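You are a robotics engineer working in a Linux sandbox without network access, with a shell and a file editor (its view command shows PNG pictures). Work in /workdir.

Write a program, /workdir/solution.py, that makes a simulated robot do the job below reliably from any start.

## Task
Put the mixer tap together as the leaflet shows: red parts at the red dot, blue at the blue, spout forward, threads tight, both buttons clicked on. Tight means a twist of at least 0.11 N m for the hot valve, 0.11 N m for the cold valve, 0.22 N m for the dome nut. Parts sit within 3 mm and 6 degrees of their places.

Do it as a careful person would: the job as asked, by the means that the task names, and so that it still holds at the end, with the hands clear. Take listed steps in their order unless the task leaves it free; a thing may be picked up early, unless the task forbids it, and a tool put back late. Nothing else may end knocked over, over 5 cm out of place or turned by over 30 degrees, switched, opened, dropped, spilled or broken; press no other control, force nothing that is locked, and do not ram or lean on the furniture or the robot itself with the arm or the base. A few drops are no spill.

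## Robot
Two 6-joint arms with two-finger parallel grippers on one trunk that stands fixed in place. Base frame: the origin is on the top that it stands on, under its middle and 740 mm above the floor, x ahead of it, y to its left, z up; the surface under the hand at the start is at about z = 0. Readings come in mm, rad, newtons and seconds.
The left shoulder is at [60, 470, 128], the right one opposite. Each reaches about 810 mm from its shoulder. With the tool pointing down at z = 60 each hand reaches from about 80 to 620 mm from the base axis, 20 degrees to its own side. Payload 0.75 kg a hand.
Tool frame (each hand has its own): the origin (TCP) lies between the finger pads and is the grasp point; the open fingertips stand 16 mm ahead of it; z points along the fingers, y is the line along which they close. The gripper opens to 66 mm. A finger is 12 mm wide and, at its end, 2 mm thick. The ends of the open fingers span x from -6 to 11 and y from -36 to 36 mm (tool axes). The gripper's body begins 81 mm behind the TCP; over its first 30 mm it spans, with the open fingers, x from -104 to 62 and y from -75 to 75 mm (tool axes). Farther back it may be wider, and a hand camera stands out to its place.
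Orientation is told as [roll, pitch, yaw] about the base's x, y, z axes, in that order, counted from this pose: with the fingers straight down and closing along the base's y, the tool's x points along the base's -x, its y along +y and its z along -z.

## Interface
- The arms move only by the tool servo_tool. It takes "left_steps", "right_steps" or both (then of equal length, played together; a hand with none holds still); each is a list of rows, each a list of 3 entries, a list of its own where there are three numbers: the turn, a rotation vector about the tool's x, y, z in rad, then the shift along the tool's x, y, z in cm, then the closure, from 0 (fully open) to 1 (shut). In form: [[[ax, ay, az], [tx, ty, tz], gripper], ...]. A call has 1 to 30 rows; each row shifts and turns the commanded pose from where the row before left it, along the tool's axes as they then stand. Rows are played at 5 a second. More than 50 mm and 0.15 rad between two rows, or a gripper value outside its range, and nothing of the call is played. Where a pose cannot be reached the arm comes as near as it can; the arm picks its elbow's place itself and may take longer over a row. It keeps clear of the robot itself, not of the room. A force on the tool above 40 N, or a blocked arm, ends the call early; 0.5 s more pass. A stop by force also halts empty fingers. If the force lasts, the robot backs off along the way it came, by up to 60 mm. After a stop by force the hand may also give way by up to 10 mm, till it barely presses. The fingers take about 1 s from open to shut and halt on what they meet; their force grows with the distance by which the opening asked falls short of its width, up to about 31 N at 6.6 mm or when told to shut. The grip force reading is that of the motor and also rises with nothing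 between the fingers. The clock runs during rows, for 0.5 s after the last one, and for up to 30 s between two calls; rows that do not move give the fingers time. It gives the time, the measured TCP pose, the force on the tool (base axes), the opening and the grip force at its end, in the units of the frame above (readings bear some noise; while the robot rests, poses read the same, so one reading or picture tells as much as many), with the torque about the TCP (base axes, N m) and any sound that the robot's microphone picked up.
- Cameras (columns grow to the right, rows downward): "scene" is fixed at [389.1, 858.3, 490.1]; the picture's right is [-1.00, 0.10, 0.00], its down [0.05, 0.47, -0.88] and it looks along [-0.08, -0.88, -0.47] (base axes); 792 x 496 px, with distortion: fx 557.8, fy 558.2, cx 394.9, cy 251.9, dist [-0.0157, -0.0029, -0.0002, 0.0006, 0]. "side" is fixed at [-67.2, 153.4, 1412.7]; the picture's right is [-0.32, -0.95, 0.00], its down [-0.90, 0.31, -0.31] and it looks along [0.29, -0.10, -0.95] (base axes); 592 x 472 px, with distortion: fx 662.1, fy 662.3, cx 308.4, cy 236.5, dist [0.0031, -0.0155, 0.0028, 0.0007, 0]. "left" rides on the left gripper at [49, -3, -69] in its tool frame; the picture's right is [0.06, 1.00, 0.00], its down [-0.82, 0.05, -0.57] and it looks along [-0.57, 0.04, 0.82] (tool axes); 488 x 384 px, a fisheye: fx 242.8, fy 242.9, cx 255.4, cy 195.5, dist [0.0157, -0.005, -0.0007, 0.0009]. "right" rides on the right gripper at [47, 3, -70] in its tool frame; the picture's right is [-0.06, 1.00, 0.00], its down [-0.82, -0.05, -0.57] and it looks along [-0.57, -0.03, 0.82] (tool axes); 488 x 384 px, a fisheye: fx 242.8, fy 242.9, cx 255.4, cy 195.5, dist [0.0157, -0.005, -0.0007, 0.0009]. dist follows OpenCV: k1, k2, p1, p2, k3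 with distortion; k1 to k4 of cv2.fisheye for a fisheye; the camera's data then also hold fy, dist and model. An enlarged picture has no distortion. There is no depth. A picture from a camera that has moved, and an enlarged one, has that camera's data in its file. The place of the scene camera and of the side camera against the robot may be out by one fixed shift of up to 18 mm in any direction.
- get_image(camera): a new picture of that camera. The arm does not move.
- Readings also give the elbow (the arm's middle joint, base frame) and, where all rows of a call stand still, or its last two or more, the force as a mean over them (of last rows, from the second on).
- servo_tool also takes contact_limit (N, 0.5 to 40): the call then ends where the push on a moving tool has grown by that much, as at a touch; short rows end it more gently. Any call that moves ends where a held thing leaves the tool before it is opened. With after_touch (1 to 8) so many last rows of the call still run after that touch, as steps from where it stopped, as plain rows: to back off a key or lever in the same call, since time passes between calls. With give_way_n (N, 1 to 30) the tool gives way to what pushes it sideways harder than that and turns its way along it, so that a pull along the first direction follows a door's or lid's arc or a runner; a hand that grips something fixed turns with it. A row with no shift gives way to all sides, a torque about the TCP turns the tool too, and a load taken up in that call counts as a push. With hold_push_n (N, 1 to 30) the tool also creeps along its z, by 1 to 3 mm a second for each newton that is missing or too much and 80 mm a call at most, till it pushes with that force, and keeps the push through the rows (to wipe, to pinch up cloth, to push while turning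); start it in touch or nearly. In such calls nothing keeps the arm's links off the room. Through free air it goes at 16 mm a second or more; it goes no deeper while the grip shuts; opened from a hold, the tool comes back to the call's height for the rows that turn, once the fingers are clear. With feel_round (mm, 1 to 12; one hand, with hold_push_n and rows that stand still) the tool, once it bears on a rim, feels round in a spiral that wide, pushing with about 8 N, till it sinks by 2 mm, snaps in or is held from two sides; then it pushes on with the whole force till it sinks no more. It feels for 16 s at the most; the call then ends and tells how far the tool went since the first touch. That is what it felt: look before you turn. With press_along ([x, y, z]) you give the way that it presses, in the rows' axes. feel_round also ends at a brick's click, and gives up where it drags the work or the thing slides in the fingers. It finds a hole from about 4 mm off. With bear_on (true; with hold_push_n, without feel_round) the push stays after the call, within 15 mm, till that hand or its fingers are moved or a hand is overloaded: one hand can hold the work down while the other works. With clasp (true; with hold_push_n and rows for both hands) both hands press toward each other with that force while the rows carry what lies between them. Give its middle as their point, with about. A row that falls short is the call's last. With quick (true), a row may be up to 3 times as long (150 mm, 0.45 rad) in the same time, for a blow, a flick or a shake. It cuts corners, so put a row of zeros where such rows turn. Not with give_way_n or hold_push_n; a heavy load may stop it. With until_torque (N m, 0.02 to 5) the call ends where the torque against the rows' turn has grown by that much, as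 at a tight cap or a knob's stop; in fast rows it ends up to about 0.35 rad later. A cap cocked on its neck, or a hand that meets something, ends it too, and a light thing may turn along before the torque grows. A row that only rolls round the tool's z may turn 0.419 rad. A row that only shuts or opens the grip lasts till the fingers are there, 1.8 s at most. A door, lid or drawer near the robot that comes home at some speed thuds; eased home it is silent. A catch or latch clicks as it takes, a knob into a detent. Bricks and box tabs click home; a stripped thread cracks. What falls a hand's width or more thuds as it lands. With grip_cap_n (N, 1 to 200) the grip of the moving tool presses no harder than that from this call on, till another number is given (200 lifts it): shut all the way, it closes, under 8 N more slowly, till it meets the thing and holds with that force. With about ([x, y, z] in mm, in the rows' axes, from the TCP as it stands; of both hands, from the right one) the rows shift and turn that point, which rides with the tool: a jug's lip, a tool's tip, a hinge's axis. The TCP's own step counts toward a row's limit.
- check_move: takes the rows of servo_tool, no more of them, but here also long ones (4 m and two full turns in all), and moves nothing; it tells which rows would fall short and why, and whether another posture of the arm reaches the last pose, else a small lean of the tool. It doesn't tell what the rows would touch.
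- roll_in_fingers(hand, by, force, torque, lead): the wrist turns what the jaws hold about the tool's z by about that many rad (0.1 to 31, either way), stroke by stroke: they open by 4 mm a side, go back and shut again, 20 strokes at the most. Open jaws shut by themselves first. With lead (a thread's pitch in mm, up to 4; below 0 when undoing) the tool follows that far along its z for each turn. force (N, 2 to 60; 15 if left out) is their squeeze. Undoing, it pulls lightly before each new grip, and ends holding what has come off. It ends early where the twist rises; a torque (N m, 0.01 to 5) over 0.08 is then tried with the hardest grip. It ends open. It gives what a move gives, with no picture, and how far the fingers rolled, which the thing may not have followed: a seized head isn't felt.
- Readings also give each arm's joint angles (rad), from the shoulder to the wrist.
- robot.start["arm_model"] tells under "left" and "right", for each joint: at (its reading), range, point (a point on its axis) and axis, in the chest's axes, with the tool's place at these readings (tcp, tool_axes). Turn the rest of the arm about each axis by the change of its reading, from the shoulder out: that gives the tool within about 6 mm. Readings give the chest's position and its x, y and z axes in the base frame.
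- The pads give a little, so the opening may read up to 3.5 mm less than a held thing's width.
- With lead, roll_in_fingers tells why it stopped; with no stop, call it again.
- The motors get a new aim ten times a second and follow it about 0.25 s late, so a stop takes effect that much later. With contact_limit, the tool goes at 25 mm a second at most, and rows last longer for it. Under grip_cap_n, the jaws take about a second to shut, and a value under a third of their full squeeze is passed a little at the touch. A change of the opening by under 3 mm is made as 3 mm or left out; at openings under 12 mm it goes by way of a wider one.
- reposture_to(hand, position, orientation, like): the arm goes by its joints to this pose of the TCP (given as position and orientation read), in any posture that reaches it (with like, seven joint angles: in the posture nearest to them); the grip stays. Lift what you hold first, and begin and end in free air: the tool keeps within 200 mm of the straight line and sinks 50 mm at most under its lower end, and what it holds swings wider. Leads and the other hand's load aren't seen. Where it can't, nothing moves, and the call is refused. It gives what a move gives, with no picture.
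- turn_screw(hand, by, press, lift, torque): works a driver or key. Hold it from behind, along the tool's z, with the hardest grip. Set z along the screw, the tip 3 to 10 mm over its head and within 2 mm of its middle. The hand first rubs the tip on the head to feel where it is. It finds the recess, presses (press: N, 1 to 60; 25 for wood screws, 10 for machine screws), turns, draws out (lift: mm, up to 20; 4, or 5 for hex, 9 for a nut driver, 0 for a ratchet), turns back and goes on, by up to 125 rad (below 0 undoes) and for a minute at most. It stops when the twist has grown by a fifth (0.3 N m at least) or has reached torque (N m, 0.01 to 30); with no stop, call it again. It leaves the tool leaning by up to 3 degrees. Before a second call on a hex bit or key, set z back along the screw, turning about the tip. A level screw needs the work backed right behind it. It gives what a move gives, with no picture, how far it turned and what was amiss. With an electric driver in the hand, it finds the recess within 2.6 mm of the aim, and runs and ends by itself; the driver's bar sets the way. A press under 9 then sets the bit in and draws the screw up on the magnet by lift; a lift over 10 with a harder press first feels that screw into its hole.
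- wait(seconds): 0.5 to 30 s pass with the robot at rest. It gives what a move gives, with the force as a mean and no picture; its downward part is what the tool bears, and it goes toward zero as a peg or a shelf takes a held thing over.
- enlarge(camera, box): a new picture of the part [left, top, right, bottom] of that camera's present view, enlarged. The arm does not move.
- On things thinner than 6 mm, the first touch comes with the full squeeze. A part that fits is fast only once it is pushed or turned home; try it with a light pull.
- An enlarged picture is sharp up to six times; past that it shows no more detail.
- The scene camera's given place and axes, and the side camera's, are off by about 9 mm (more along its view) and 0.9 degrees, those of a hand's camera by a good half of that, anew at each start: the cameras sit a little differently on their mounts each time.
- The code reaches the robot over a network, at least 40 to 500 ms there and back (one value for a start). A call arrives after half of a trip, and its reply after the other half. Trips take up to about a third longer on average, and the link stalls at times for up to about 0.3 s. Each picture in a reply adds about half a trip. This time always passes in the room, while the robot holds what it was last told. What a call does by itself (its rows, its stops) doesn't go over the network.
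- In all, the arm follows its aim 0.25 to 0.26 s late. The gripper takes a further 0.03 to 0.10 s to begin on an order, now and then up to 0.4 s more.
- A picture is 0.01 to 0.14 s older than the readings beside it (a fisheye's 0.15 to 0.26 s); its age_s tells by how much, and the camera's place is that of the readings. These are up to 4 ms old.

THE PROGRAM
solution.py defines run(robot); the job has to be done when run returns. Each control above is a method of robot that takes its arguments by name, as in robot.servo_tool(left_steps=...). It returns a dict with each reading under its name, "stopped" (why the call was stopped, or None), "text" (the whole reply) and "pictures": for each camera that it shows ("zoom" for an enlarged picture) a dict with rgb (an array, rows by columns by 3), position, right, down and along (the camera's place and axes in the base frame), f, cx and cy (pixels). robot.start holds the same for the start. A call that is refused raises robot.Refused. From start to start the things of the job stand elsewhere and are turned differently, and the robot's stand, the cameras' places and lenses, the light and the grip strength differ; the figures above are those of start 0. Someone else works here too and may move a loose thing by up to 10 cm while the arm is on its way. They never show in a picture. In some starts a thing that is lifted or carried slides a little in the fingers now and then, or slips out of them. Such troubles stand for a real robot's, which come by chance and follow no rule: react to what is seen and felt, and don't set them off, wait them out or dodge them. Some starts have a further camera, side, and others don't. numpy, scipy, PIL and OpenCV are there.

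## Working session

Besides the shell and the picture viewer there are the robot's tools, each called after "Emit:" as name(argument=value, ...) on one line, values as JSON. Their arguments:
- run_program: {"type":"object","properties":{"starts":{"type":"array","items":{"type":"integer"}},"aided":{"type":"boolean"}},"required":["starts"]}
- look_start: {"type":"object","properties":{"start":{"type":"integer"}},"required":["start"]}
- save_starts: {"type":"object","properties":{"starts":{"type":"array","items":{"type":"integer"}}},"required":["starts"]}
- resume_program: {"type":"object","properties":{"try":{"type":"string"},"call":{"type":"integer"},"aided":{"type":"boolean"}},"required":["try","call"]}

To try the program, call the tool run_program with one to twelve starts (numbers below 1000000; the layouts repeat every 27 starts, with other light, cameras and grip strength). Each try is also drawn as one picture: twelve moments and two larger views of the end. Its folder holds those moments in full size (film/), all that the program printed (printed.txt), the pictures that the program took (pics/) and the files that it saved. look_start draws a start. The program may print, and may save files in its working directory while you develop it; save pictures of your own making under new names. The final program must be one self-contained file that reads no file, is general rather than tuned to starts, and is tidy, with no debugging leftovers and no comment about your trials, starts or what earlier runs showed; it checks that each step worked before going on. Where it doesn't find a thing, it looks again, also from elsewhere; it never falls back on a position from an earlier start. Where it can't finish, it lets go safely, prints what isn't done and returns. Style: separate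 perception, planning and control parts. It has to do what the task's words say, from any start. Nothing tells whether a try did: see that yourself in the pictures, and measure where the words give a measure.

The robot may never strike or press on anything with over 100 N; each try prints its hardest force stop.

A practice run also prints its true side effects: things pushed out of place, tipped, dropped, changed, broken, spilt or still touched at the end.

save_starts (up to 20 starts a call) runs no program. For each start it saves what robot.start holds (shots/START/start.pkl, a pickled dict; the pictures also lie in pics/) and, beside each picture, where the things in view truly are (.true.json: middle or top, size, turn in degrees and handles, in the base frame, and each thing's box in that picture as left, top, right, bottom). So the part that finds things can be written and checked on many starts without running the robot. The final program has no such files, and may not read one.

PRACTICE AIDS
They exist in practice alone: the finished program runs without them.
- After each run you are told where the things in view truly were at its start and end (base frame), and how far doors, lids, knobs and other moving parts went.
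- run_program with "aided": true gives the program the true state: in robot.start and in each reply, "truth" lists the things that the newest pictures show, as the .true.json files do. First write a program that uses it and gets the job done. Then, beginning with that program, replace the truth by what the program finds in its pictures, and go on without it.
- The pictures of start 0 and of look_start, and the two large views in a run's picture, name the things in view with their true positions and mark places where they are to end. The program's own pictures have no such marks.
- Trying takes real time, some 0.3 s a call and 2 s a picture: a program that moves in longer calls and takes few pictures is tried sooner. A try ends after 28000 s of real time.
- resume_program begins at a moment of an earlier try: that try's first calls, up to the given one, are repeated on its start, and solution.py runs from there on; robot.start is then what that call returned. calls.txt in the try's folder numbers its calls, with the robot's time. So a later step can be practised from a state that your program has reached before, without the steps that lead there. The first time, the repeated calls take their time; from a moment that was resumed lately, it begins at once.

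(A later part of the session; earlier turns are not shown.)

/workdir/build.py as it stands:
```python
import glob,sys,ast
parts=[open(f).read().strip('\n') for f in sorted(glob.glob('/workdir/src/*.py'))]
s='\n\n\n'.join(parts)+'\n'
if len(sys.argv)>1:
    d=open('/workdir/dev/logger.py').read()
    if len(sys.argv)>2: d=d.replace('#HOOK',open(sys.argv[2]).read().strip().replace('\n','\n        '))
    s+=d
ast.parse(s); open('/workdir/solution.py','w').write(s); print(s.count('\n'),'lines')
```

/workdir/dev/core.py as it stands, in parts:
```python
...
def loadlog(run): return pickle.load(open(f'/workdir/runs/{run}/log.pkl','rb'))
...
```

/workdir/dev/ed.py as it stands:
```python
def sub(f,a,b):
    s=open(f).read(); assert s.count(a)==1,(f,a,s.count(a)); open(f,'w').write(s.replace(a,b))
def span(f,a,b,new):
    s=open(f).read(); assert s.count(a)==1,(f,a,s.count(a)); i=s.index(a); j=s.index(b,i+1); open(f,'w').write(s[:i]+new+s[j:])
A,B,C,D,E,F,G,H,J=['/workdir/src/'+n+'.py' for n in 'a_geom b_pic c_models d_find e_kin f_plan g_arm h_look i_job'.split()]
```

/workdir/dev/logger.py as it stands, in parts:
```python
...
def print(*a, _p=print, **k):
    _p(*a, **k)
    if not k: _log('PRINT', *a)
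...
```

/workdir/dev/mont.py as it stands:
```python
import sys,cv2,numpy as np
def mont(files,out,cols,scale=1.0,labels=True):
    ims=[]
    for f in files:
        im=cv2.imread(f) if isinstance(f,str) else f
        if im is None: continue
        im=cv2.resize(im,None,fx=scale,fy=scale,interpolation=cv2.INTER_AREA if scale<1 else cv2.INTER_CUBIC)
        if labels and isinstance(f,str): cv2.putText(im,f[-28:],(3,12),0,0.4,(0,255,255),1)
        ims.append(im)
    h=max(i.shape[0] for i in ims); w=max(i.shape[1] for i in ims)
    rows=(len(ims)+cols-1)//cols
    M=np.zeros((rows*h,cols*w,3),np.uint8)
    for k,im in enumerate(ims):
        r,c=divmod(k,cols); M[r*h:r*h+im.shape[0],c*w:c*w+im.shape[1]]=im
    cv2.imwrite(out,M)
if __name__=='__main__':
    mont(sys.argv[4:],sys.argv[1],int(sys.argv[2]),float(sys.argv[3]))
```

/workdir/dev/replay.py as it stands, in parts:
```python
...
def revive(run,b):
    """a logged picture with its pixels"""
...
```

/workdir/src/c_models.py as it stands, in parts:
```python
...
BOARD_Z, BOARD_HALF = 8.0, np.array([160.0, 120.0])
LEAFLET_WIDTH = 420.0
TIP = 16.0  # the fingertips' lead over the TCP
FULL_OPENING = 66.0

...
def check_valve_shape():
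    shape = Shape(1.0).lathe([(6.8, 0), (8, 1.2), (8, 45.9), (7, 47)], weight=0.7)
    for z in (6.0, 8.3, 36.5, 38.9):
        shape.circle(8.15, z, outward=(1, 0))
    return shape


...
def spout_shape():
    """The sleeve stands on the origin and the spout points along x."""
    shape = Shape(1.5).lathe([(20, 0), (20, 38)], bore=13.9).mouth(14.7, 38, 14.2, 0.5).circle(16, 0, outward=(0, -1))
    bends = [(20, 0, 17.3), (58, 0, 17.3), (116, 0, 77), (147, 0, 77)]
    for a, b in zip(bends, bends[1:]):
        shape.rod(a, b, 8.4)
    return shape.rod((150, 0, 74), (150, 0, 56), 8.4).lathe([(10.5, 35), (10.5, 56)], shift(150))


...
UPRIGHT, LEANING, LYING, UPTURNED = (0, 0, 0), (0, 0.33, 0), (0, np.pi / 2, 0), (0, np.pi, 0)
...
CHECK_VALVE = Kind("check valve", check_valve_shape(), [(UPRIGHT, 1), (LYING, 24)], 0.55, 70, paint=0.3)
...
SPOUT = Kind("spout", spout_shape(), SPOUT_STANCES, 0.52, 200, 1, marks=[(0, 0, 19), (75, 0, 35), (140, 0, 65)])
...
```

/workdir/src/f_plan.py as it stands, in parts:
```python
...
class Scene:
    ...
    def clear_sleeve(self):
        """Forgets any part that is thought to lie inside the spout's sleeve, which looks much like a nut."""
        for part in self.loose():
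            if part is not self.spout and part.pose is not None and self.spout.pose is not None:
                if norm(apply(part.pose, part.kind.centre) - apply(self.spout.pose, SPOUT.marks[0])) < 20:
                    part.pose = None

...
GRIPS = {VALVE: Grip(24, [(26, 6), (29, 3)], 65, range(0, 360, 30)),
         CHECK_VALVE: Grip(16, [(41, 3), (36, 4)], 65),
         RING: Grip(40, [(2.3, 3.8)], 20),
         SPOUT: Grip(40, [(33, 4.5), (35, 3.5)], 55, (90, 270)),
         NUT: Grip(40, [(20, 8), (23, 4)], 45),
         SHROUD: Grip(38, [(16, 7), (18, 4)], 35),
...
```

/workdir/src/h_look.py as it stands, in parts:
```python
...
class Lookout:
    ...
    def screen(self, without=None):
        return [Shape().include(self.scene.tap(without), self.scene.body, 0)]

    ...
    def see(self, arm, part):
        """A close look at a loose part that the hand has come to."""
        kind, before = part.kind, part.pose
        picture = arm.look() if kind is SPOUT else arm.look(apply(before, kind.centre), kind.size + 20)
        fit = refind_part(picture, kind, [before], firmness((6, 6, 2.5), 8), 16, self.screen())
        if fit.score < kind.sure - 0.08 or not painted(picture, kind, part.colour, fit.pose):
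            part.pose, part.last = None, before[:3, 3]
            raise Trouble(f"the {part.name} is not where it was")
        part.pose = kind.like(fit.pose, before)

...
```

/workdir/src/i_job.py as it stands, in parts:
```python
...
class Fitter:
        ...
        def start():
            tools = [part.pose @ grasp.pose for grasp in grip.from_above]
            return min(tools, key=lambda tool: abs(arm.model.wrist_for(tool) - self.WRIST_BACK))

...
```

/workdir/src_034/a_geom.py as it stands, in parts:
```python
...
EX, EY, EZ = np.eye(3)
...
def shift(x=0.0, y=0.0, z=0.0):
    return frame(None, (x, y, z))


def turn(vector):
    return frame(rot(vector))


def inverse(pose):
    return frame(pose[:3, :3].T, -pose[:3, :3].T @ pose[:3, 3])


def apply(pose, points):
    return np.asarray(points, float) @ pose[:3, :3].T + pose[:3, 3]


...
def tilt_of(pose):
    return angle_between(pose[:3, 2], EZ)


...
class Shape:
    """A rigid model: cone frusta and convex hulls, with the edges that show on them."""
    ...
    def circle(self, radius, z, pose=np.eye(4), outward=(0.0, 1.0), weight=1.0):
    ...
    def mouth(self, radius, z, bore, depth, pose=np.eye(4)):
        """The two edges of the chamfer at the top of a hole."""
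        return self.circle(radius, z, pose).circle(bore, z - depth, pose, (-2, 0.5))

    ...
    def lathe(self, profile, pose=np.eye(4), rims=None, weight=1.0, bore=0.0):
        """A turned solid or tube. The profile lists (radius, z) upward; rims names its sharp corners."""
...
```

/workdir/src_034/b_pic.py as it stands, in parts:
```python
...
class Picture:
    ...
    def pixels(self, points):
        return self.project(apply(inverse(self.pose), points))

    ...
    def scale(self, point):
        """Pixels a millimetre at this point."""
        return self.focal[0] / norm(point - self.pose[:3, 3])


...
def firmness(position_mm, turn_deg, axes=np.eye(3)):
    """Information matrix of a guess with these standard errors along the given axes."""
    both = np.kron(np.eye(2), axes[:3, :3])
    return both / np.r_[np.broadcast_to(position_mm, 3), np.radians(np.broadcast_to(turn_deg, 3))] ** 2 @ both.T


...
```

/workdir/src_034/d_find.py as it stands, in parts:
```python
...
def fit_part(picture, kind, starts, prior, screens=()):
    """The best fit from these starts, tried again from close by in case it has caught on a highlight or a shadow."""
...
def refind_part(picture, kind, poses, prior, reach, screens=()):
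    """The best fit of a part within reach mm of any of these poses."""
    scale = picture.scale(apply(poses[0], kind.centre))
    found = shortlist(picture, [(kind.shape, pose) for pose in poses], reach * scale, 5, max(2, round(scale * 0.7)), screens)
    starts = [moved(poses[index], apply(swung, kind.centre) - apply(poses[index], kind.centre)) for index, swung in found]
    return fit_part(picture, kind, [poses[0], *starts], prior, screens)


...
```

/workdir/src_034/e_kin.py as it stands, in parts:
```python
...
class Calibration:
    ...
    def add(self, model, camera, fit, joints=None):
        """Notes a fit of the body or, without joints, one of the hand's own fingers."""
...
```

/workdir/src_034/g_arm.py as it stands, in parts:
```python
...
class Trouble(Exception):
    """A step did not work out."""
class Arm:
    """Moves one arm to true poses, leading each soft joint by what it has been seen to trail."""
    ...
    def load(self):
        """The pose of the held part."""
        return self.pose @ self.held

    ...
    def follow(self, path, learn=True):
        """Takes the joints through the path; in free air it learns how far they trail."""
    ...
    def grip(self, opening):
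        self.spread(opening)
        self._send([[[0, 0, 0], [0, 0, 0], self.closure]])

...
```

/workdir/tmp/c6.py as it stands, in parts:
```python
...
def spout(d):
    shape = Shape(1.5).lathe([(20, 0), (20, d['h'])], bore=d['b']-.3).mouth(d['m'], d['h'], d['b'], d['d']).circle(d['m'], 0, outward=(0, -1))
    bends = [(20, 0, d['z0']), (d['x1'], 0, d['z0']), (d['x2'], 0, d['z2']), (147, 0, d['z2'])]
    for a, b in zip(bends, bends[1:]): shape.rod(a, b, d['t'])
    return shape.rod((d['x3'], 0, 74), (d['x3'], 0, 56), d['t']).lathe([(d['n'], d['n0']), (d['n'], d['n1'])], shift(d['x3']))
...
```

View /workdir/tmp/m.png

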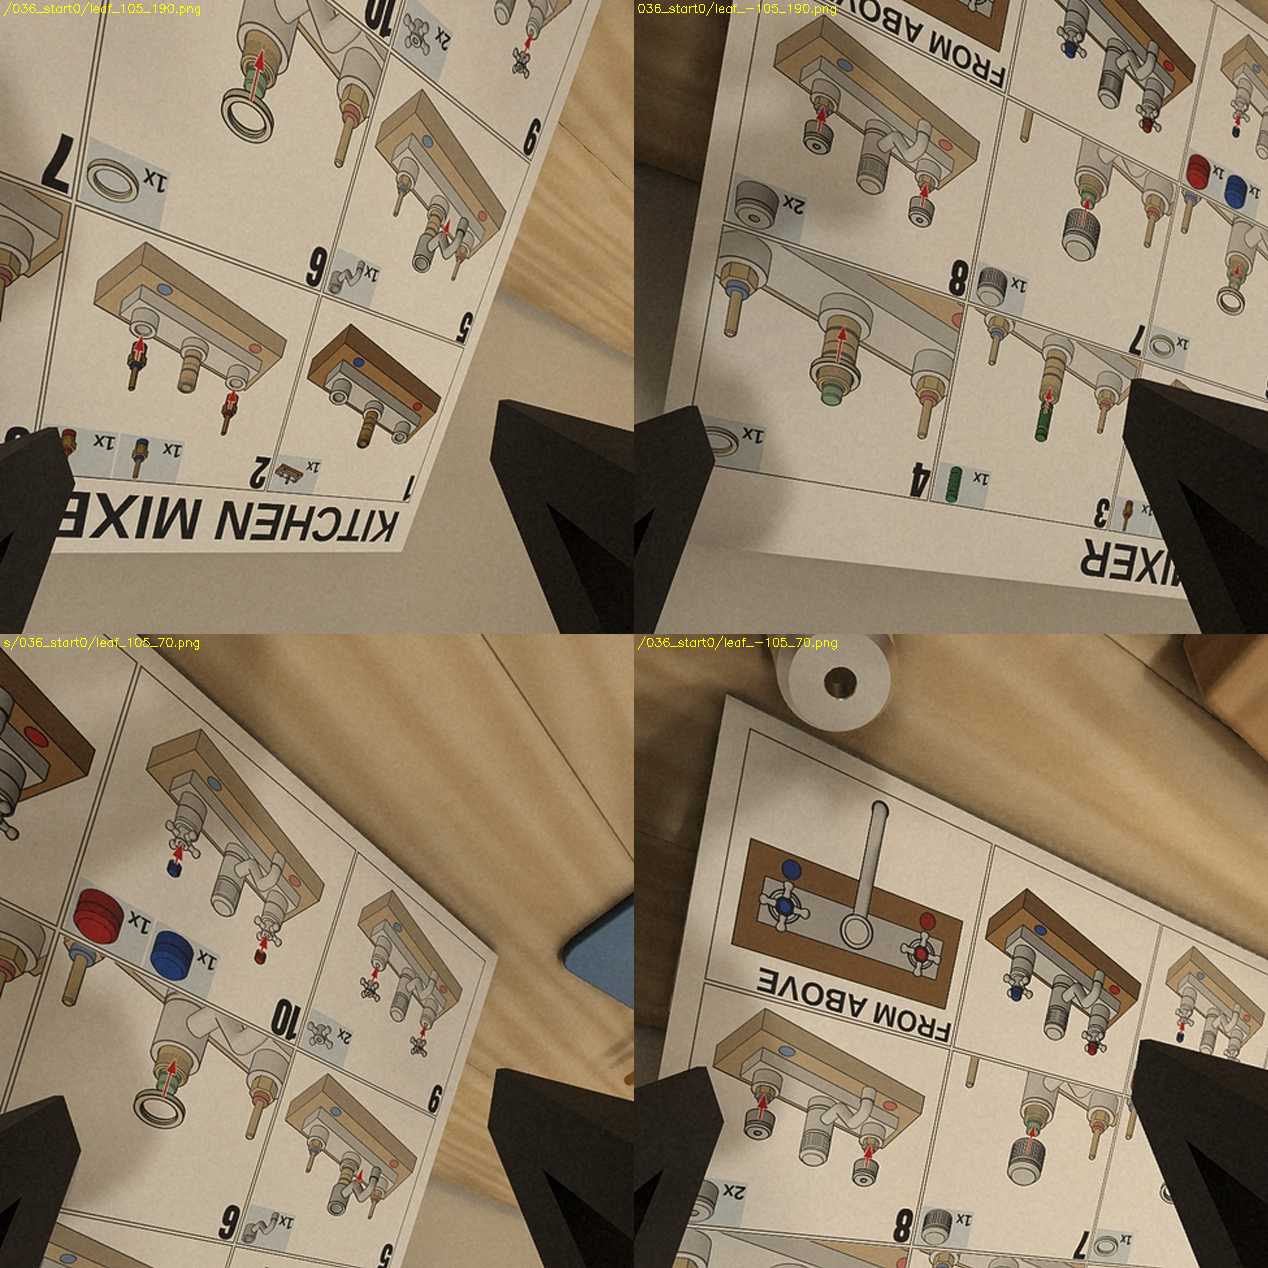

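```bash
cd /workdir && cat > tmp/cv.py <<'E'
import sys; sys.path.insert(0,'/workdir/dev')
from replay import *
k=0
for run in ('035_start85','035_start120','035_start98','030_start67','030_start93'):
    d=loadlog(run)
    F=[f for f in d['fits'] if f[2]=='check valve' and f[0] in('find','refind') and tilt_of(f[-1])>1.3][:2]
    for f in F:
        p=revive(run,f[1]); c=p.pixels(apply(f[-1],CHECK_VALVE.centre)).astype(int); h=int(38*p.scale(f[-1][:3,3]))
        im=cv2.getRectSubPix(p.rgb[:,:,::-1].copy(),(2*h,2*h),tuple(map(float,c))); cv2.imwrite(f'tmp/y{k}.png',cv2.resize(im,(300,300),interpolation=cv2.INTER_CUBIC)); k+=1
print(k)
E
python tmp/cv.py; python dev/mont.py tmp/m.png 5 1.0 tmp/y?.png
```

```text
10
```

View /workdir/tmp/m.png

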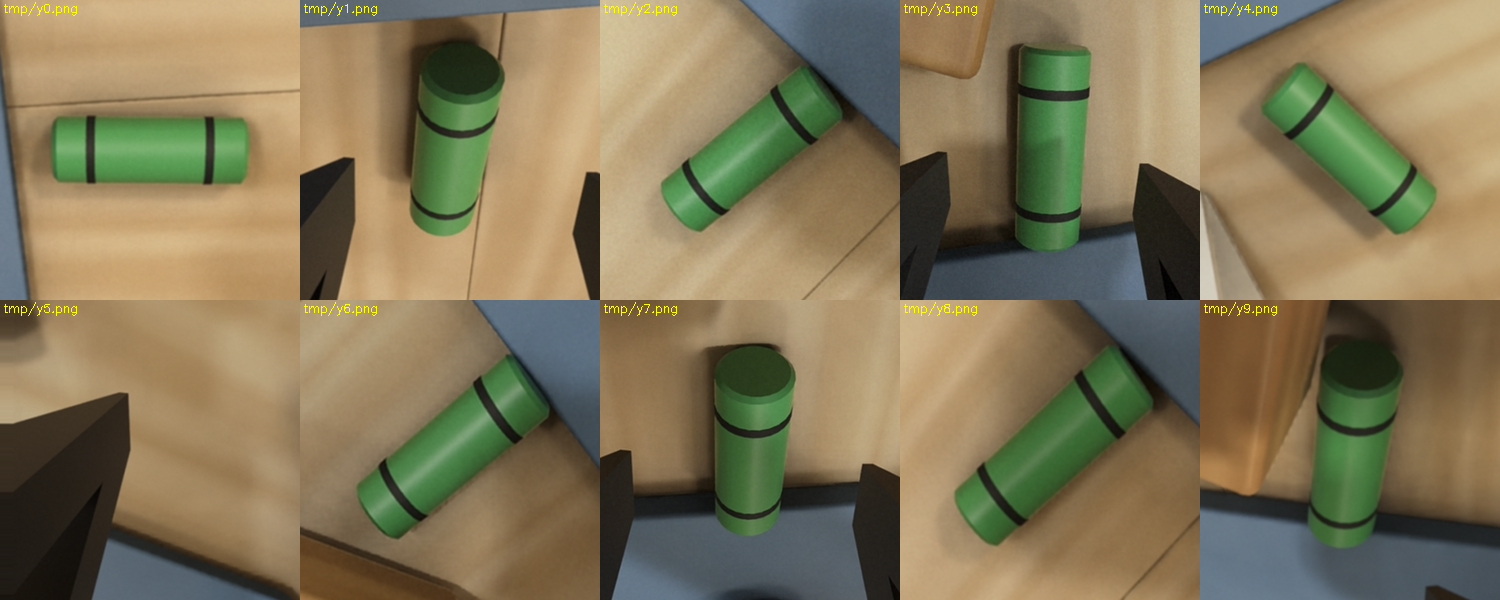

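```bash
cd /workdir && cat > tmp/ctx.sh <<'E'
#!/bin/bash
# ctx.sh run pattern before after
grep -v "sweep" runs/$1/log.txt | grep -B${3:-6} -A${4:-0} "$2" | cut -c1-175
E
chmod +x tmp/ctx.sh; for s in 107 85 91 120 97 98; do echo "--- $s"; grep "> ('spout\|pick spout\|spout lies\|spout is not where" -A1 runs/035_start$s/log.txt | grep -v "sweep\|recover\|^--\|inspect.*> ('[^s]" | cut -c1-170; grep -B1 "spout lies\|spout is not wh" runs/035_start$s/log.txt | grep "fit spout"; done
```

```text
--- 107
[62 154s] inspect [ 373. -472.   20.] -> ('spout', array([ 264.1, -485.2,   -0.9]), 4) ['spout 0.57 223', 'shroud 0.39 105', 'nut 0.39 102']
[341 719s]  pick spout right at [ 264.1 -485.2   -0.9] tilt 4 hold (33, 4.5) lean -10 open 56
[344 731s] PRINT Trying again: the spout lies otherwise than was planned for
[347 736s]  pick spout right at [ 259.  -468.1    4.6] tilt 20 hold (33, 4.5) lean 10 open 56
[344 731s]    fit spout 0.54 205 [-5.1 17.2  5.5 21.7  3.7  4.2]
--- 85
[47 111s] inspect [ 440.5 -430.2   20. ] -> ('spout', array([ 438.9, -433.2,    9.3]), 19) ['spout 0.78 270', 'nut 0.66 204', 'shroud 0.48 141']
[361 677s]  pick spout right at [ 438.9 -433.2    9.3] tilt 19 hold (33, 4.5) lean 10 open 56
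[363 684s] PRINT Trying again: the spout lies otherwise than was planned for
[366 688s]  pick spout right at [ 441.2 -437.9    8.1] tilt 24 hold (33, 4.5) lean -10 open 56
[368 694s] PRINT Trying again: the spout lies otherwise than was planned for
[371 698s]  pick spout right at [ 427.2 -433.2    8.6] tilt 2 hold (33, 4.5) lean -10 open 56
[363 684s]    fit spout 0.64 258 [ 2.3 -4.7 -1.2 -3.1 -4.9  1.1]
[368 694s]    fit spout 0.55 196 [-14.    4.8   0.5  -0.5  22.5   7.6]
--- 91
[48 106s] inspect [ 440.2 -475.6   20. ] -> ('spout', array([ 437.1, -466. ,    9.6]), 20) ['spout 0.81 276', 'nut 0.69 216', 'shroud 0.47 137']
[397 680s]  pick spout right at [ 437.1 -466.     9.6] tilt 20 hold (33, 4.5) lean 0 open 56
[399 686s] PRINT Trying again: the spout lies otherwise than was planned for
[402 690s]  pick spout right at [ 425.6 -467.     8. ] tilt 1 hold (33, 4.5) lean 0 open 56
[420 717s] inspect [ 424.7 -386.3   20. ] -> ('spout', array([ 440.7, -392.8,   26.6]), 91) ['spout 0.59 251', 'nut 0.45 143', 'shroud 0.39 112']
[420 717s]  pick spout right at [ 440.7 -392.8   26.6] tilt 91 hold (33, 4.5) lean 35 open 56
[399 686s]    fit spout 0.74 267 [-11.5  -1.   -1.6  -1.6  18.5  -0.2]
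--- 120
[47 101s] inspect [ 438.2 -418.6   20. ] -> ('spout', array([ 428.3, -417.5,   10.2]), 16) ['spout 0.76 245', 'nut 0.65 196', 'shroud 0.48 140']
[390 673s]  pick spout right at [ 428.3 -417.5   10.2] tilt 16 hold (33, 4.5) lean -10 open 56
[392 679s] PRINT Trying again: the spout lies otherwise than was planned for
[395 683s]  pick spout right at [ 419.8 -417.     9. ] tilt 3 hold (33, 4.5) lean -10 open 56
[392 679s]    fit spout 0.62 226 [-8.5  0.5 -1.2 -2.3 13.7  0.2]
--- 97
[44 103s] inspect [ 279.4 -319.1   20. ] -> ('spout', array([ 264.7, -320.7,    6. ]), 8) ['spout 0.61 258', 'nut 0.66 174', 'ring 0.31 115']
[319 588s]  pick spout right at [ 264.7 -320.7    6. ] tilt 8 hold (33, 4.5) lean 0 open 56
[322 597s] PRINT Trying again: the spout lies otherwise than was planned for
[325 601s]  pick spout right at [ 255.9 -314.4   13.9] tilt 18 hold (33, 4.5) lean 10 open 56
[327 604s] PRINT Trying again: the spout lies otherwise than was planned for
[330 608s]  pick spout right at [ 253.3 -311.1   15.7] tilt 23 hold (33, 4.5) lean -20 open 56
[332 611s] PRINT Trying again: the spout lies otherwise than was planned for
[335 615s]  pick spout right at [ 255.6 -313.    14.5] tilt 18 hold (33, 4.5) lean 35 open 56
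[322 597s]    fit spout 0.71 318 [-8.8  6.3  7.9 12.8 11.9  2.7]
[327 604s]    fit spout 0.65 271 [-2.7  3.3  1.8  5.   3.   1.5]
[332 611s]    fit spout 0.74 350 [ 2.3 -1.9 -1.2 -4.5 -3.3 -1.3]
--- 98
[44 107s] inspect [ 344.9 -471.7   20. ] -> ('spout', array([ 408.1, -475.6,   14.2]), 26) ['spout 0.66 263', 'shroud 0.43 85', 'nut 0.39 92']
[347 680s]  pick spout right at [ 408.1 -475.6   14.2] tilt 26 hold (33, 4.5) lean 10 open 56
[349 686s] PRINT Trying again: the spout lies otherwise than was planned for
[352 691s]  pick spout right at [ 404.8 -475.4    7.3] tilt 22 hold (33, 4.5) lean -10 open 56
[354 697s] PRINT Trying again: the spout is not where it was
[362 712s] inspect [ 399.2 -485.3   20. ] -> ('spout', array([ 395.2, -474.4,    5.7]), 7) ['spout 0.78 262', 'nut 0.67 213', 'shroud 0.48 135']
[362 712s]  pick spout right at [ 395.2 -474.4    5.7] tilt 7 hold (33, 4.5) lean 10 open 56
[349 686s]    fit spout 0.62 257 [-3.4  0.3 -6.9 -0.2  4.6 -1.4]
[354 697s]    fit spout 0.41 188 [-11.   -1.6  -1.7   4.4  14.4  -7.6]
```

```bash
cd /workdir && grep -n "===== install" runs/035_start91/log.txt | head -12; awk -F'[][ ]' '$2>=185 && $2<=300' runs/035_start91/log.txt | grep -v "sweep\|  tap \|   fit " | cut -c1-150
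```

```text
69:[90 192s] ===== install hot valve real 286
131:[179 341s] ===== install cold valve real 473
153:[199 372s] ===== install cold valve real 511
163:[210 402s] ===== install cold valve real 558
188:[230 430s] ===== install cold valve real 593
198:[241 452s] ===== install cold valve real 620
214:[258 481s] ===== install cold valve real 655
285:[341 602s] ===== install check valve real 816
310:[370 640s] ===== install lower glide ring real 865
335:[397 680s] ===== install spout real 921
342:[402 690s] ===== install spout real 931
354:[415 710s] ===== install spout real 952
[185 352s] == offer  cold valve real 484
[189 364s]   in hand r w24.0 F[0.7, 0.9, 2.0] lie [-3.2 -0.3 37.6] tilt 0.2 yaw 30
[193 366s]   in hand r w24.0 F[0.7, -0.8, 2.5] lie [ 0.2 -0.6 25.6] tilt 0.4 yaw 30
[194 367s]   trim [ 0.2 -0.5] r w24.0 F[1.2, 0.9, 1.2] lie [ 0.5  0.2 25.5] tilt 0.2 yaw 30
[196 369s]   in hand r w24.0 F[0.7, -6.4, 12.1] lie [ 1.5  0.4 18.4] tilt 0.9 yaw 30
[197 369s]   in hand r w24.0 F[0.7, -6.4, 12.1] lie [ 1.   0.1 18.4] tilt 1.9 yaw 30
[197 369s] PRINT Trying again: the cold valve does not go on
[197 369s] == recover real 508
[199 372s] ===== install cold valve real 511
[199 372s] == offer  cold valve real 511
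[199 372s] == set_down  real 511
[202 393s]   in hand r w24.0 F[0.5, 1.2, 2.4] lie [-139.1   27.9  -21.2] tilt 90.1 yaw 146
[206 398s]   grip 36 r w35.8 F[-0.2, 1.5, -2.1]
[207 399s] PRINT Trying again: the cold valve has to be taken otherwise
[207 399s] == recover real 555
[209 401s]   grip 36 r w35.8 F[0.1, 2.2, -0.3]
[210 402s] ===== install cold valve real 558
[210 402s]  pick cold valve right at [ 106.6 -156.    11.3] tilt 90 hold (26, 6) lean 55 open 40
[213 406s]   trim [ 0.7 -0.3] r w39.8 F[0.0, 1.3, 1.6]
[215 409s]   grip 0 r w24.0 F[3.0, 2.6, 3.5]
[215 409s]   closed off by [ 1.2  1.2 -1.5 -0.  -0.2 -0.3]
[216 410s] == offer  cold valve real 566
[220 419s]   in hand r w24.0 F[-0.5, -2.0, 0.5] lie [ 1.3 -1.5 40.4] tilt 0.9 yaw 34
[224 422s]   in hand r w24.0 F[1.7, 0.8, 1.9] lie [ 0.4  0.1 25.2] tilt 0.2 yaw 30
[224 422s]   trim [ 0.1 -0.4] r w24.0 F[1.7, 0.8, 1.9] lie [ 0.4  0.1 25.2] tilt 0.2 yaw 30
[226 424s]   in hand r w23.8 F[-0.7, -4.3, 13.1] lie [ 1.2 -0.7 18.7] tilt 4.4 yaw 32
[226 424s]   feel from r w23.8 F[-0.7, -4.3, 13.1] lie [ 1.2 -0.7 18.7] tilt 4.4 yaw 32
[227 427s] STOPPED stopped in row 2 (right hand): it sank and bears again, or is held from two sides; the commanded pos
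[227 427s]   feel to r w21.0 F[-0.1, -0.7, 1.0] lie [ 0.5 -0.1  6.4] tilt 4.3 yaw 32
[228 427s]   in hand r w21.0 F[-0.1, -0.7, 1.0] lie [-1.6 -0.3 12.2] tilt 15.0 yaw 32
[228 427s] PRINT Trying again: the cold valve does not go on
[228 427s] == recover real 590
[230 430s] ===== install cold valve real 593
[230 430s] == offer  cold valve real 593
[230 430s] == set_down  real 593
[233 442s]   in hand r w21.0 F[0.4, 0.5, 2.7] lie [-126.2   16.3  -23.2] tilt 89.6 yaw -56
[237 447s]   grip 36 r w36.0 F[0.1, 1.7, -1.6]
[238 449s] PRINT Trying again: the cold valve has to be taken otherwise
[238 449s] == recover real 618
[240 450s]   grip 36 r w36.0 F[0.3, 1.2, -0.3]
[241 452s] ===== install cold valve real 620
[241 452s]  pick cold valve right at [ 122.  -141.7   11.9] tilt 90 hold (29, 3) lean 45 open 40
[244 458s]   trim [-0.1  0.1] r w40.0 F[-1.4, -2.1, 1.8]
[246 460s]   grip 0 r w24.0 F[-2.0, -4.0, 2.4]
[246 460s]   closed off by [-0.2 -0.4 -0.4  0.2 -0.3  0.1]
[247 462s] == offer  cold valve real 629
[247 462s] == set_down  real 629
[250 472s]   in hand r w24.0 F[-0.6, 1.1, 2.2] lie [-159.5   21.   -33.2] tilt 0.5 yaw -86
[254 476s]   grip 36 r w36.0 F[1.1, -1.3, -1.4]
[255 478s] PRINT Trying again: the cold valve has to be taken otherwise
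[255 478s] == recover real 652
[257 480s]   grip 36 r w36.0 F[-1.4, 1.2, 0.4]
[258 481s] ===== install cold valve real 655
[258 481s]  pick cold valve right at [ 116.2 -174.4    0. ] tilt 0 hold (26, 6) lean 0 open 40
[261 488s]   trim [-0.5  0.1] r w40.0 F[0.6, 0.7, 2.6]
[263 490s]   grip 0 r w21.0 F[-0.4, 0.4, 3.7]
[263 490s]   closed off by [-1.  -0.  -0.9  0.2 -0.2  0.4]
[264 492s] == offer  cold valve real 666
[267 496s]   in hand r w21.0 F[-1.3, -8.0, -2.6] lie [ 0.4 -1.7 44.6] tilt 0.9 yaw -89
[271 498s]   in hand r w21.0 F[-0.2, 1.4, 2.0] lie [ 0.   0.1 25.7] tilt 0.4 yaw -89
[271 498s]   trim [ 0.1 -0. ] r w21.0 F[-0.2, 1.4, 2.0] lie [ 0.   0.1 25.7] tilt 0.4 yaw -89
[273 500s]   in hand r w21.0 F[0.4, 1.5, 2.5] lie [-1.1  0.1  7.7] tilt 0.4 yaw -90
[275 503s]   push 2.0 r w21.0 F[0.4, 0.0, 1.6] lie [-0.8  0.2  5.9] tilt 0.2 yaw -89
[277 505s]   grip 36 r w36.0 F[0.9, 4.8, 2.4]
[281 510s]    slide valve 0.86 188 [ 0.  -0.1  5.8 -0.4 -0.1 -0.3]
[281 510s]   on tap cold valve [-0.1 -0.   5.8] tilt 0.4 yaw -90
[281 510s] == screw cold valve real 692
[285 518s]   roll -0.00 wrist -2.18 twist -0.04 z 118.2 w 39.0
[287 520s]   trim [-0.2 -0.3] r w39.0 F[0.6, 1.6, 2.8]
[288 521s]   grip 0 r w21.0 F[0.7, 2.6, 5.3]
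[289 522s]   push 2.0 r w21.0 F[0.0, -4.1, -2.0]
[290 527s]   roll 4.87 wrist 2.69 twist -0.01 z 106.6 w 21.0
[292 529s]   grip 37 r w37.0 F[-0.9, -1.3, -1.2]
[299 536s]   trim [0.  0.5] r w37.0 F[0.8, 3.0, -2.0]
[300 537s]   grip 0 r w21.0 F[0.2, 4.9, -0.5]
```

```bash
cd /workdir && tmp/ctx.sh 035_start97 "cold handle is not where" 3 9 | cut -c1-160; tmp/ctx.sh 035_start84 "hot button is not where" 8 9; tmp/ctx.sh 035_start85 "spout does not go on" 10 1;  tmp/ctx.sh 035_start96 "spout does not go on" 10 1
```

```text
[578 1021s] ===== install cold handle real 1521
[578 1021s]  pick cold handle right at [ 160.2 -357.9    7. ] tilt 1 hold (14, 6) lean -45 open 40
[581 1033s]    fit handle 0.34 79 [ 7.2  0.2  7.6  3.7  0.5 -5.4]
[581 1033s] PRINT Trying again: the cold handle is not where it was
[581 1033s] == recover real 1533
[583 1036s]   grip 40 r w39.9 F[-0.6, -0.9, -0.8]
[584 1037s] ===== install cold handle real 1537
[584 1037s] == locate cold handle [ 160.2 -357.9    7. ]
[588 1047s] inspect [ 161.4 -357.8   20. ] -> ('cold handle', array([ 159.9, -357.6,    5.8]), 1) ['handle 0.67 223', 'button 0.00 0', 'button 0.00 0']
[588 1047s]  pick cold handle right at [ 159.9 -357.6    5.8] tilt 1 hold (14, 6) lean -45 open 40
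[591 1056s]    fit handle 0.32 74 [3.9 1.7 7.4 0.1 0.5 1.4]
[591 1056s] PRINT Trying again: the cold handle is not where it was
[591 1056s] == recover real 1558
[593 1058s]   grip 40 r w39.9 F[-2.2, -0.2, -1.3]
[594 1060s] ===== install cold handle real 1561
[594 1060s] == locate cold handle [ 159.9 -357.6    5.8]
[598 1069s] inspect [ 159.3 -355.5   20. ] -> ('cold handle', array([ 158.4, -357.3,    6.1]), 1) ['handle 0.71 234', 'button 0.00 0', 'button 0.00 0']
[598 1069s]  pick cold handle right at [ 158.4 -357.3    6.1] tilt 1 hold (14, 6) lean 45 open 40
[600 1076s]    fit handle 0.64 199 [-0.1 -1.9  0.5  0.7  0.8 -0.1]
[601 1077s]   trim [-0.2 -0.1] r w39.9 F[1.6, -1.1, 2.6]
[604 1081s]   grip 0 r w21.2 F[1.9, 0.6, 10.9]
[729 1208s]   push 12.0 r w23.4 F[3.9, 3.9, 19.6] lie [0.3 0.4 0.9] tilt 0.4 yaw -89
[731 1210s]   grip 36 r w36.6 F[-0.8, -1.1, -0.9]
[735 1215s]    tap 0.55 482 [ 0.9 -0.2  0.4 -0.   0.1 -0.5] at [246.  -12.7  -0.1]
[735 1215s]    slide handle 0.65 158 [ 0.1 -0.1 -0.7  0.4  0.6  0.4]
[735 1215s]   on tap cold handle [-0.   0.1 -0.7] tilt 0.7 yaw -89
[735 1215s] ===== install hot button real 1834
[735 1215s]  pick hot button left at [299.6 296.6   7.8] tilt 0 hold (7.5, 4) lean 0 open 34
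[738 1224s]    fit button 0.03 4 [-5.2  1.  -1.9  1.1 -1.5 -0. ]
[738 1224s] PRINT Trying again: the hot button is not where it was
[738 1224s] == recover real 1843
[740 1226s]   grip 34 l w33.9 F[0.0, 0.9, 0.1]
[741 1228s] ===== install hot button real 1846
[741 1228s] == locate hot button [299.6 296.6   7.8]
[745 1234s] inspect [348.6 242.2  20. ] -> ('hot button', array([349.8, 241.5,   7.9]), 0) ['button 0.84 108', 'button 0.00 0']
[745 1234s]  pick hot button left at [349.8 241.5   7.9] tilt 0 hold (7.5, 4) lean 0 open 34
[747 1237s]    fit button 0.91 118 [-0.3 -1.7  0.  -0.1  0.2  0. ]
[751 1241s]   trim [ 1.1 -0.4] l w33.9 F[-1.6, 0.9, 2.6]
[753 1243s]   grip 0 l w16.8 F[1.0, -1.1, 7.0]
[382 719s]    fit spout 0.61 168 [-1.9 -0.   1.5 -0.5  1.  -2.8]
[382 719s]   in hand r w38.9 F[-2.7, -12.9, -7.7] lie [-1.6  1.9 92.3] tilt 1.1 yaw -3
[386 722s]    tap 0.68 289 [ 1.  -0.4 -0.2 -0.  -0.5  0.1] at [220.4  25.9  -1.8]
[386 722s]    fit spout 0.69 184 [ 0.5 -0.1 -0.5 -0.  -0.  -7.1]
[386 722s]   in hand r w38.9 F[3.4, 15.3, 0.7] lie [ 0.5 -0.8 59.8] tilt 0.6 yaw -7
[391 728s]   trim [ 0.4 -0.6] r w38.9 F[0.3, 0.8, -4.1] lie [ 0.7  0.3 60.2] tilt 0.7 yaw -7
[393 730s]    fit spout 0.69 186 [-0.6 -0.4  0.3 -0.6  0.4 -0.7]
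[393 730s]   in hand r w38.9 F[2.0, 9.2, 4.9] lie [ 0.5 -0.3 53.3] tilt 0.8 yaw -8
[394 730s]    fit spout 0.70 188 [-0.  -0.   0.  -0.   0.1 -0. ]
[394 730s]   in hand r w38.9 F[2.0, 9.2, 4.9] lie [ 0.5 -0.2 53.3] tilt 0.9 yaw -8
[394 730s] PRINT Trying again: the spout does not go on
[394 730s] == recover real 952
[318 580s]    fit spout 0.64 182 [-4.4 -0.9 -3.9 -1.3  3.3 -0.8]
[318 580s]   in hand r w39.5 F[-3.1, -10.4, -7.1] lie [-1.6 -4.7 85.2] tilt 4.0 yaw -1
[322 583s]    tap 0.69 680 [-0.1  0.2  0.  -0.1  0.  -0. ] at [234.2  13.6   1.1]
[322 583s]    fit spout 0.66 189 [-0.4  0.9 -0.   0.7  0.7 -0.1]
[322 583s]   in hand r w39.5 F[3.4, 11.8, 0.4] lie [-1.3 -0.4 59.6] tilt 1.0 yaw 0
[323 585s]   trim [ 0.1 -0.1] r w39.5 F[4.7, 13.1, -0.9] lie [-0.2 -0.  59.3] tilt 0.7 yaw -0
[325 586s]    fit spout 0.66 179 [-1.  -1.2  0.4 -1.7  1.5 -0.1]
[325 586s]   in hand r w39.5 F[2.2, 10.4, 4.2] lie [ 0.2  1.  54. ] tilt 1.5 yaw -0
[326 586s]    fit spout 0.68 183 [-0.1  0.  -0.1  0.2  0.2  0. ]
[326 586s]   in hand r w39.5 F[2.2, 10.4, 4.2] lie [ 0.2  0.9 53.8] tilt 1.6 yaw -0
[326 586s] PRINT Trying again: the spout does not go on
[326 586s] == recover real 806
```

```bash
cd /workdir && cat > tmp/sp2.py <<'E'
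import sys; sys.path.insert(0,'/workdir/dev')
from replay import *
import time
def mk(d):
    s=Shape(); s.__dict__.update(d); return s
for run in sys.argv[1:]:
    d=loadlog(run)
    for f in d['fits']:
        if f[0]=='refind' and f[2]=='spout' and f[5]==16:
            p=revive(run,f[1]); before=f[3][0]; scr=[mk(x) for x in f[6]]
            t=time.time()
            top=shift(z=38)
            poses=[before@top@turn((r,q,0))@inverse(top) for r in (0,.3,-.3) for q in (0,.17,-.17,.35,-.35)]
            a=refind_part(p,SPOUT,[before],f[4],16,scr); t1=time.time()
            b=refind_part(p,SPOUT,poses,f[4],16,scr); t2=time.time()
            c=fit_part(p,SPOUT,poses,f[4],scr)
            s=lambda r:f'{r.score:.2f}/{r.support:.0f} t{tilt_of(r.pose)*57:.0f} low{apply(r.pose,SPOUT.cloud)[:,2].min():.0f}'
            print(run,p.n,f'before t{tilt_of(before)*57:.0f}','|',s(a),'|',s(b),'|',s(c),f'{t1-t:.1f} {t2-t1:.1f} {time.time()-t2:.1f}')
E
python tmp/sp2.py 035_start{107,85,91,120,97,98,83,96,100,103,84,88}
```

```text
035_start107 344 before t4 | 0.54/205 t20 low-2 | 0.73/310 t20 low-1 | 0.54/225 t19 low-2 0.2 0.2 0.3
035_start107 349 before t20 | 0.72/290 t19 low-2 | 0.72/289 t19 low-3 | 0.53/207 t11 low-1 0.2 0.2 0.3
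035_start85 363 before t19 | 0.64/258 t24 low-26 | 0.64/257 t24 low-25 | 0.68/245 t4 low8 0.2 0.2 0.3
035_start85 368 before t24 | 0.55/196 t2 low8 | 0.70/229 t3 low5 | 0.41/166 t32 low-42 0.2 0.2 0.3
035_start85 373 before t2 | 0.56/206 t0 low10 | 0.72/235 t1 low10 | 0.72/234 t1 low10 0.2 0.2 0.3
035_start91 399 before t20 | 0.74/267 t1 low7 | 0.74/268 t1 low7 | 0.73/266 t1 low7 0.2 0.2 0.3
035_start91 404 before t1 | 0.66/285 t4 low5 | 0.66/285 t4 low5 | 0.66/285 t4 low5 0.2 0.2 0.4
035_start91 423 before t91 | 0.64/261 t85 low-7 | 0.64/261 t85 low-7 | 0.64/261 t85 low-7 0.2 0.2 0.3
035_start120 392 before t16 | 0.62/226 t3 low8 | 0.64/224 t2 low8 | 0.64/226 t2 low8 0.2 0.2 0.3
035_start120 397 before t3 | 0.67/265 t0 low8 | 0.67/265 t0 low8 | 0.67/265 t0 low8 0.2 0.2 0.3
035_start97 322 before t8 | 0.71/318 t18 low-2 | 0.71/318 t18 low-2 | 0.71/319 t18 low-2 0.2 0.3 0.4
035_start97 327 before t18 | 0.65/271 t23 low-16 | 0.65/271 t23 low-16 | 0.65/271 t23 low-16 0.2 0.3 0.4
035_start97 332 before t23 | 0.74/350 t18 low-3 | 0.74/350 t18 low-3 | 0.74/350 t18 low-3 0.2 0.3 0.4
035_start97 337 before t18 | 0.71/314 t18 low-1 | 0.71/314 t18 low-1 | 0.71/314 t18 low-1 0.2 0.2 0.4
035_start98 349 before t26 | 0.62/257 t22 low-20 | 0.78/281 t1 low6 | 0.78/281 t1 low6 0.2 0.2 0.4
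035_start98 354 before t22 | 0.41/188 t7 low3 | 0.66/278 t1 low8 | 0.67/272 t1 low6 0.2 0.3 0.4
035_start98 364 before t7 | 0.74/303 t8 low3 | 0.74/303 t8 low3 | 0.74/303 t8 low3 0.2 0.3 0.3
035_start83 307 before t2 | 0.61/240 t7 low2 | 0.64/236 t2 low3 | 0.65/237 t2 low3 0.2 0.2 0.4
035_start96 310 before t10 | 0.77/276 t13 low-3 | 0.77/276 t13 low-3 | 0.77/277 t13 low-2 0.2 0.2 0.3
035_start100 366 before t4 | 0.77/328 t1 low6 | 0.77/328 t1 low6 | 0.54/247 t1 low6 0.2 0.3 0.4
035_start103 343 before t10 | 0.61/274 t8 low-0 | 0.66/285 t1 low6 | 0.67/287 t1 low6 0.2 0.2 0.3
035_start84 436 before t90 | 0.74/334 t90 low0 | 0.74/334 t90 low0 | 0.74/333 t90 low0 0.2 0.3 0.4
035_start88 324 before t14 | 0.56/261 t14 low7 | 0.54/234 t12 low9 | 0.57/259 t13 low8 0.2 0.3 0.4
```

View /workdir/runs/035_start88/film.png

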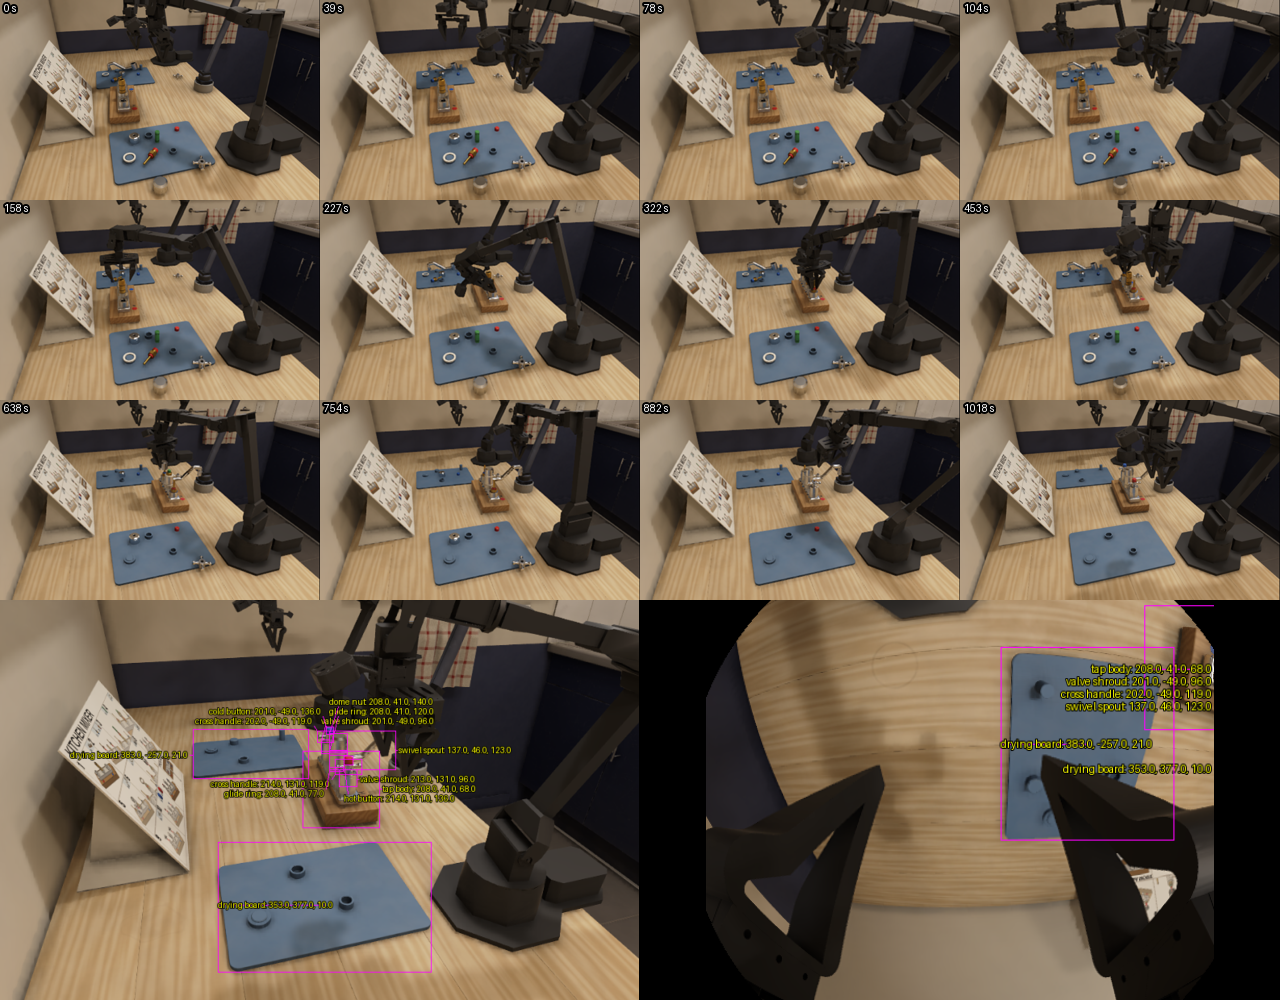

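```bash
cd /workdir && for f in $(grep -l "held thing left" runs/0[23]*/log.txt); do echo "## $f"; grep -v "   tap \|   fit \|recover\|PRINT Trying again: stopped" $f | grep -B3 -A5 "STOPPED.*held thing left" | cut -c1-140 | grep "STOPPED\|in hand\|locate\|pick\|offer\|on tap\|inspect.*('" ; done 2>/dev/null | head -110
```

```text
## runs/025_start10/log.txt
[110 228s] STOPPED stopped in row 5 (left hand): the held thing left the tool; the commanded pose is now the measured o
[113 232s] == locate hot valve [303.1 346.5  50.7]
[117 240s] inspect [320.9 370.   20. ] -> ('hot valve', array([308.1, 353.7,  20.3]), 89) ['valve 0.83 248', 'shroud 0.38 116', 'nut 0.33 10
[117 240s]  pick hot valve left at [308.1 353.7  20.3] tilt 89 hold (26, 6) lean -45 open 40
## runs/026_start27/log.txt
[82 191s] STOPPED stopped in row 4 (right hand): the held thing left the tool; the commanded pose is now the measured 
[214 432s] == offer  cold valve real 555
[215 435s] STOPPED stopped in row 6 (right hand): the held thing left the tool; the commanded pose is now the measured 
[218 439s] == locate cold valve [ 365.2 -390.2  125.7]
## runs/026_start31/log.txt
[116 244s] STOPPED stopped in row 4 (left hand): the held thing left the tool; the commanded pose is now the measured o
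[138 271s] STOPPED stopped in row 4 (left hand): the held thing left the tool; the commanded pose is now the measured o
## runs/026_start32/log.txt
[90 210s] STOPPED stopped in row 4 (right hand): the held thing left the tool; the commanded pose is now the measured 
[121 265s] STOPPED stopped in row 4 (left hand): the held thing left the tool; the commanded pose is now the measured o
## runs/026_start37/log.txt
[80 177s] STOPPED stopped in row 4 (left hand): the held thing left the tool; the commanded pose is now the measured o
[101 204s] STOPPED stopped in row 4 (left hand): the held thing left the tool; the commanded pose is now the measured o
[126 243s] STOPPED stopped in row 4 (right hand): the held thing left the tool; the commanded pose is now the measured 
## runs/028_start52/log.txt
[122 263s] STOPPED stopped in row 4 (right hand): the held thing left the tool; the commanded pose is now the measured 
## runs/028_start59/log.txt
[120 245s] STOPPED stopped in row 4 (right hand): the held thing left the tool; the commanded pose is now the measured 
## runs/029_start55/log.txt
[120 257s] STOPPED stopped in row 4 (right hand): the held thing left the tool; the commanded pose is now the measured 
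[138 290s] STOPPED stopped in row 5 (right hand): the held thing left the tool; the commanded pose is now the measured 
## runs/029_start61/log.txt
[83 194s] STOPPED stopped in row 5 (left hand): the held thing left the tool; the commanded pose is now the measured o
[103 228s] STOPPED stopped in row 5 (left hand): the held thing left the tool; the commanded pose is now the measured o
## runs/029_start62/log.txt
[76 180s] STOPPED stopped in row 5 (left hand): the held thing left the tool; the commanded pose is now the measured o
[97 214s] STOPPED stopped in row 3 (left hand): the held thing left the tool; the commanded pose is now the measured o
## runs/029_start63/log.txt
[115 222s] STOPPED stopped in row 5 (right hand): the held thing left the tool; the commanded pose is now the measured 
[428 697s] == offer  upper glide ring real 895
[429 702s] STOPPED stopped in row 24 (left hand): the held thing left the tool; the commanded pose is now the measured 
[432 706s] == locate upper glide ring [281.4   4.1 165.5]
## runs/029_start66/log.txt
[85 182s] STOPPED stopped in row 5 (right hand): the held thing left the tool; the commanded pose is now the measured 
## runs/030_start67/log.txt
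[214 409s] == offer  cold valve real 493
[215 413s] STOPPED stopped in row 17 (right hand): the held thing left the tool; the commanded pose is now the measured
[218 417s] == locate cold valve [ 382.2 -136.3   79.4]
[593 1039s] == offer  hot handle real 1390
[594 1041s] STOPPED stopped in row 5 (left hand): the held thing left the tool; the commanded pose is now the measured o
[597 1044s]  pick hot handle right at [ 201.5 -319.     1.5] tilt 3 hold (14, 6) lean 0 open 40
## runs/035_start84/log.txt
[158 294s] STOPPED stopped in row 1 (left hand): the held thing left the tool; the commanded pose is now the measured o
[161 297s] == locate hot valve [360.4 211.5  55.4]
[607 1036s] == offer  hot shroud real 1545
[608 1038s] STOPPED stopped in row 4 (left hand): the held thing left the tool; the commanded pose is now the measured o
[611 1041s]  pick hot shroud right at [ 371.4 -382.7    7.6] tilt 0 hold (16, 7) lean -10 open 54
## runs/035_start91/log.txt
[411 704s] == offer  spout real 946
[412 707s] STOPPED stopped in row 8 (right hand): the held thing left the tool; the commanded pose is now the measured 
[415 710s] == locate spout [ 435.3 -423.8   83.9]
## runs/035_start96/log.txt
[561 964s] STOPPED stopped in row 5 (left hand): the held thing left the tool; the commanded pose is now the measured o
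[564 968s] == locate cold handle [157.1 175.4  33.7]
```

```bash
cd /workdir && python - <<'E'
import sys; sys.path.insert(0,'dev')
from ed import *
sub(C,'for z in (6.0, 8.3, 36.5, 38.9):','for z in (8.1, 10.5, 36.5, 38.9):')
sub(H,'''        fit = refind_part(picture, kind, [before], firmness((6, 6, 2.5), 8), 16, self.screen())
''','''        swings = product((0, 0.3, -0.3), (0, 0.17, -0.17, 0.35, -0.35), (0,)) if kind is SPOUT else [UPRIGHT]
        poses = [before @ shift(z=SLEEVE) @ turn(swing) @ shift(z=-SLEEVE) for swing in swings]
        fit = refind_part(picture, kind, poses, firmness((6, 6, 2.5), 8), 16, self.screen())
''')
sub(C,'''LEAFLET_WIDTH = 420.0
''','''LEAFLET_WIDTH = 420.0
SLEEVE = 38.0  # the height of the spout's sleeve
''')
sub(C,'''    shape = Shape(1.5).lathe([(20, 0), (20, 38)], bore=13.9).mouth(14.7, 38, 14.2, 0.5).circle(16, 0, outward=(0, -1))
''','''    shape = Shape(1.5).lathe([(20, 0), (20, SLEEVE)], bore=13.9).mouth(14.7, SLEEVE, 14.2, 0.5)
    shape.circle(16, 0, outward=(0, -1))
''')
sub(F,'apply(self.spout.pose, SPOUT.marks[0])','apply(self.spout.pose, EZ * SLEEVE / 2)')
E
cat > tmp/hook_drop.py <<'E'
rng = np.random.default_rng(int(abs(robot.start['left_position'][0] * 1000 + robot.start['right_position'][1] * 77))); carried = set()
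old_sweep = Arm.sweep
def sweep(a, path):
    if a.part and a.part not in carried:
        carried.add(a.part)
        if rng.random() < 0.45:
            k = 1 + int(rng.random() * (len(path) - 1)); w = a.closure
            a.slack = np.zeros(6)
            rows = list(path[:k]); a.follow(rows, False)
            a.grip(GRIPS[a.part.kind].width + 14); a.grip(0)
            print('DROP', a.part.name, a.load[:3, 3].round())
            raise Trouble('dropped')
    old_sweep(a, path)
Arm.sweep = sweep
E
python build.py dev tmp/hook_drop.py
```

```text
2552 lines
```

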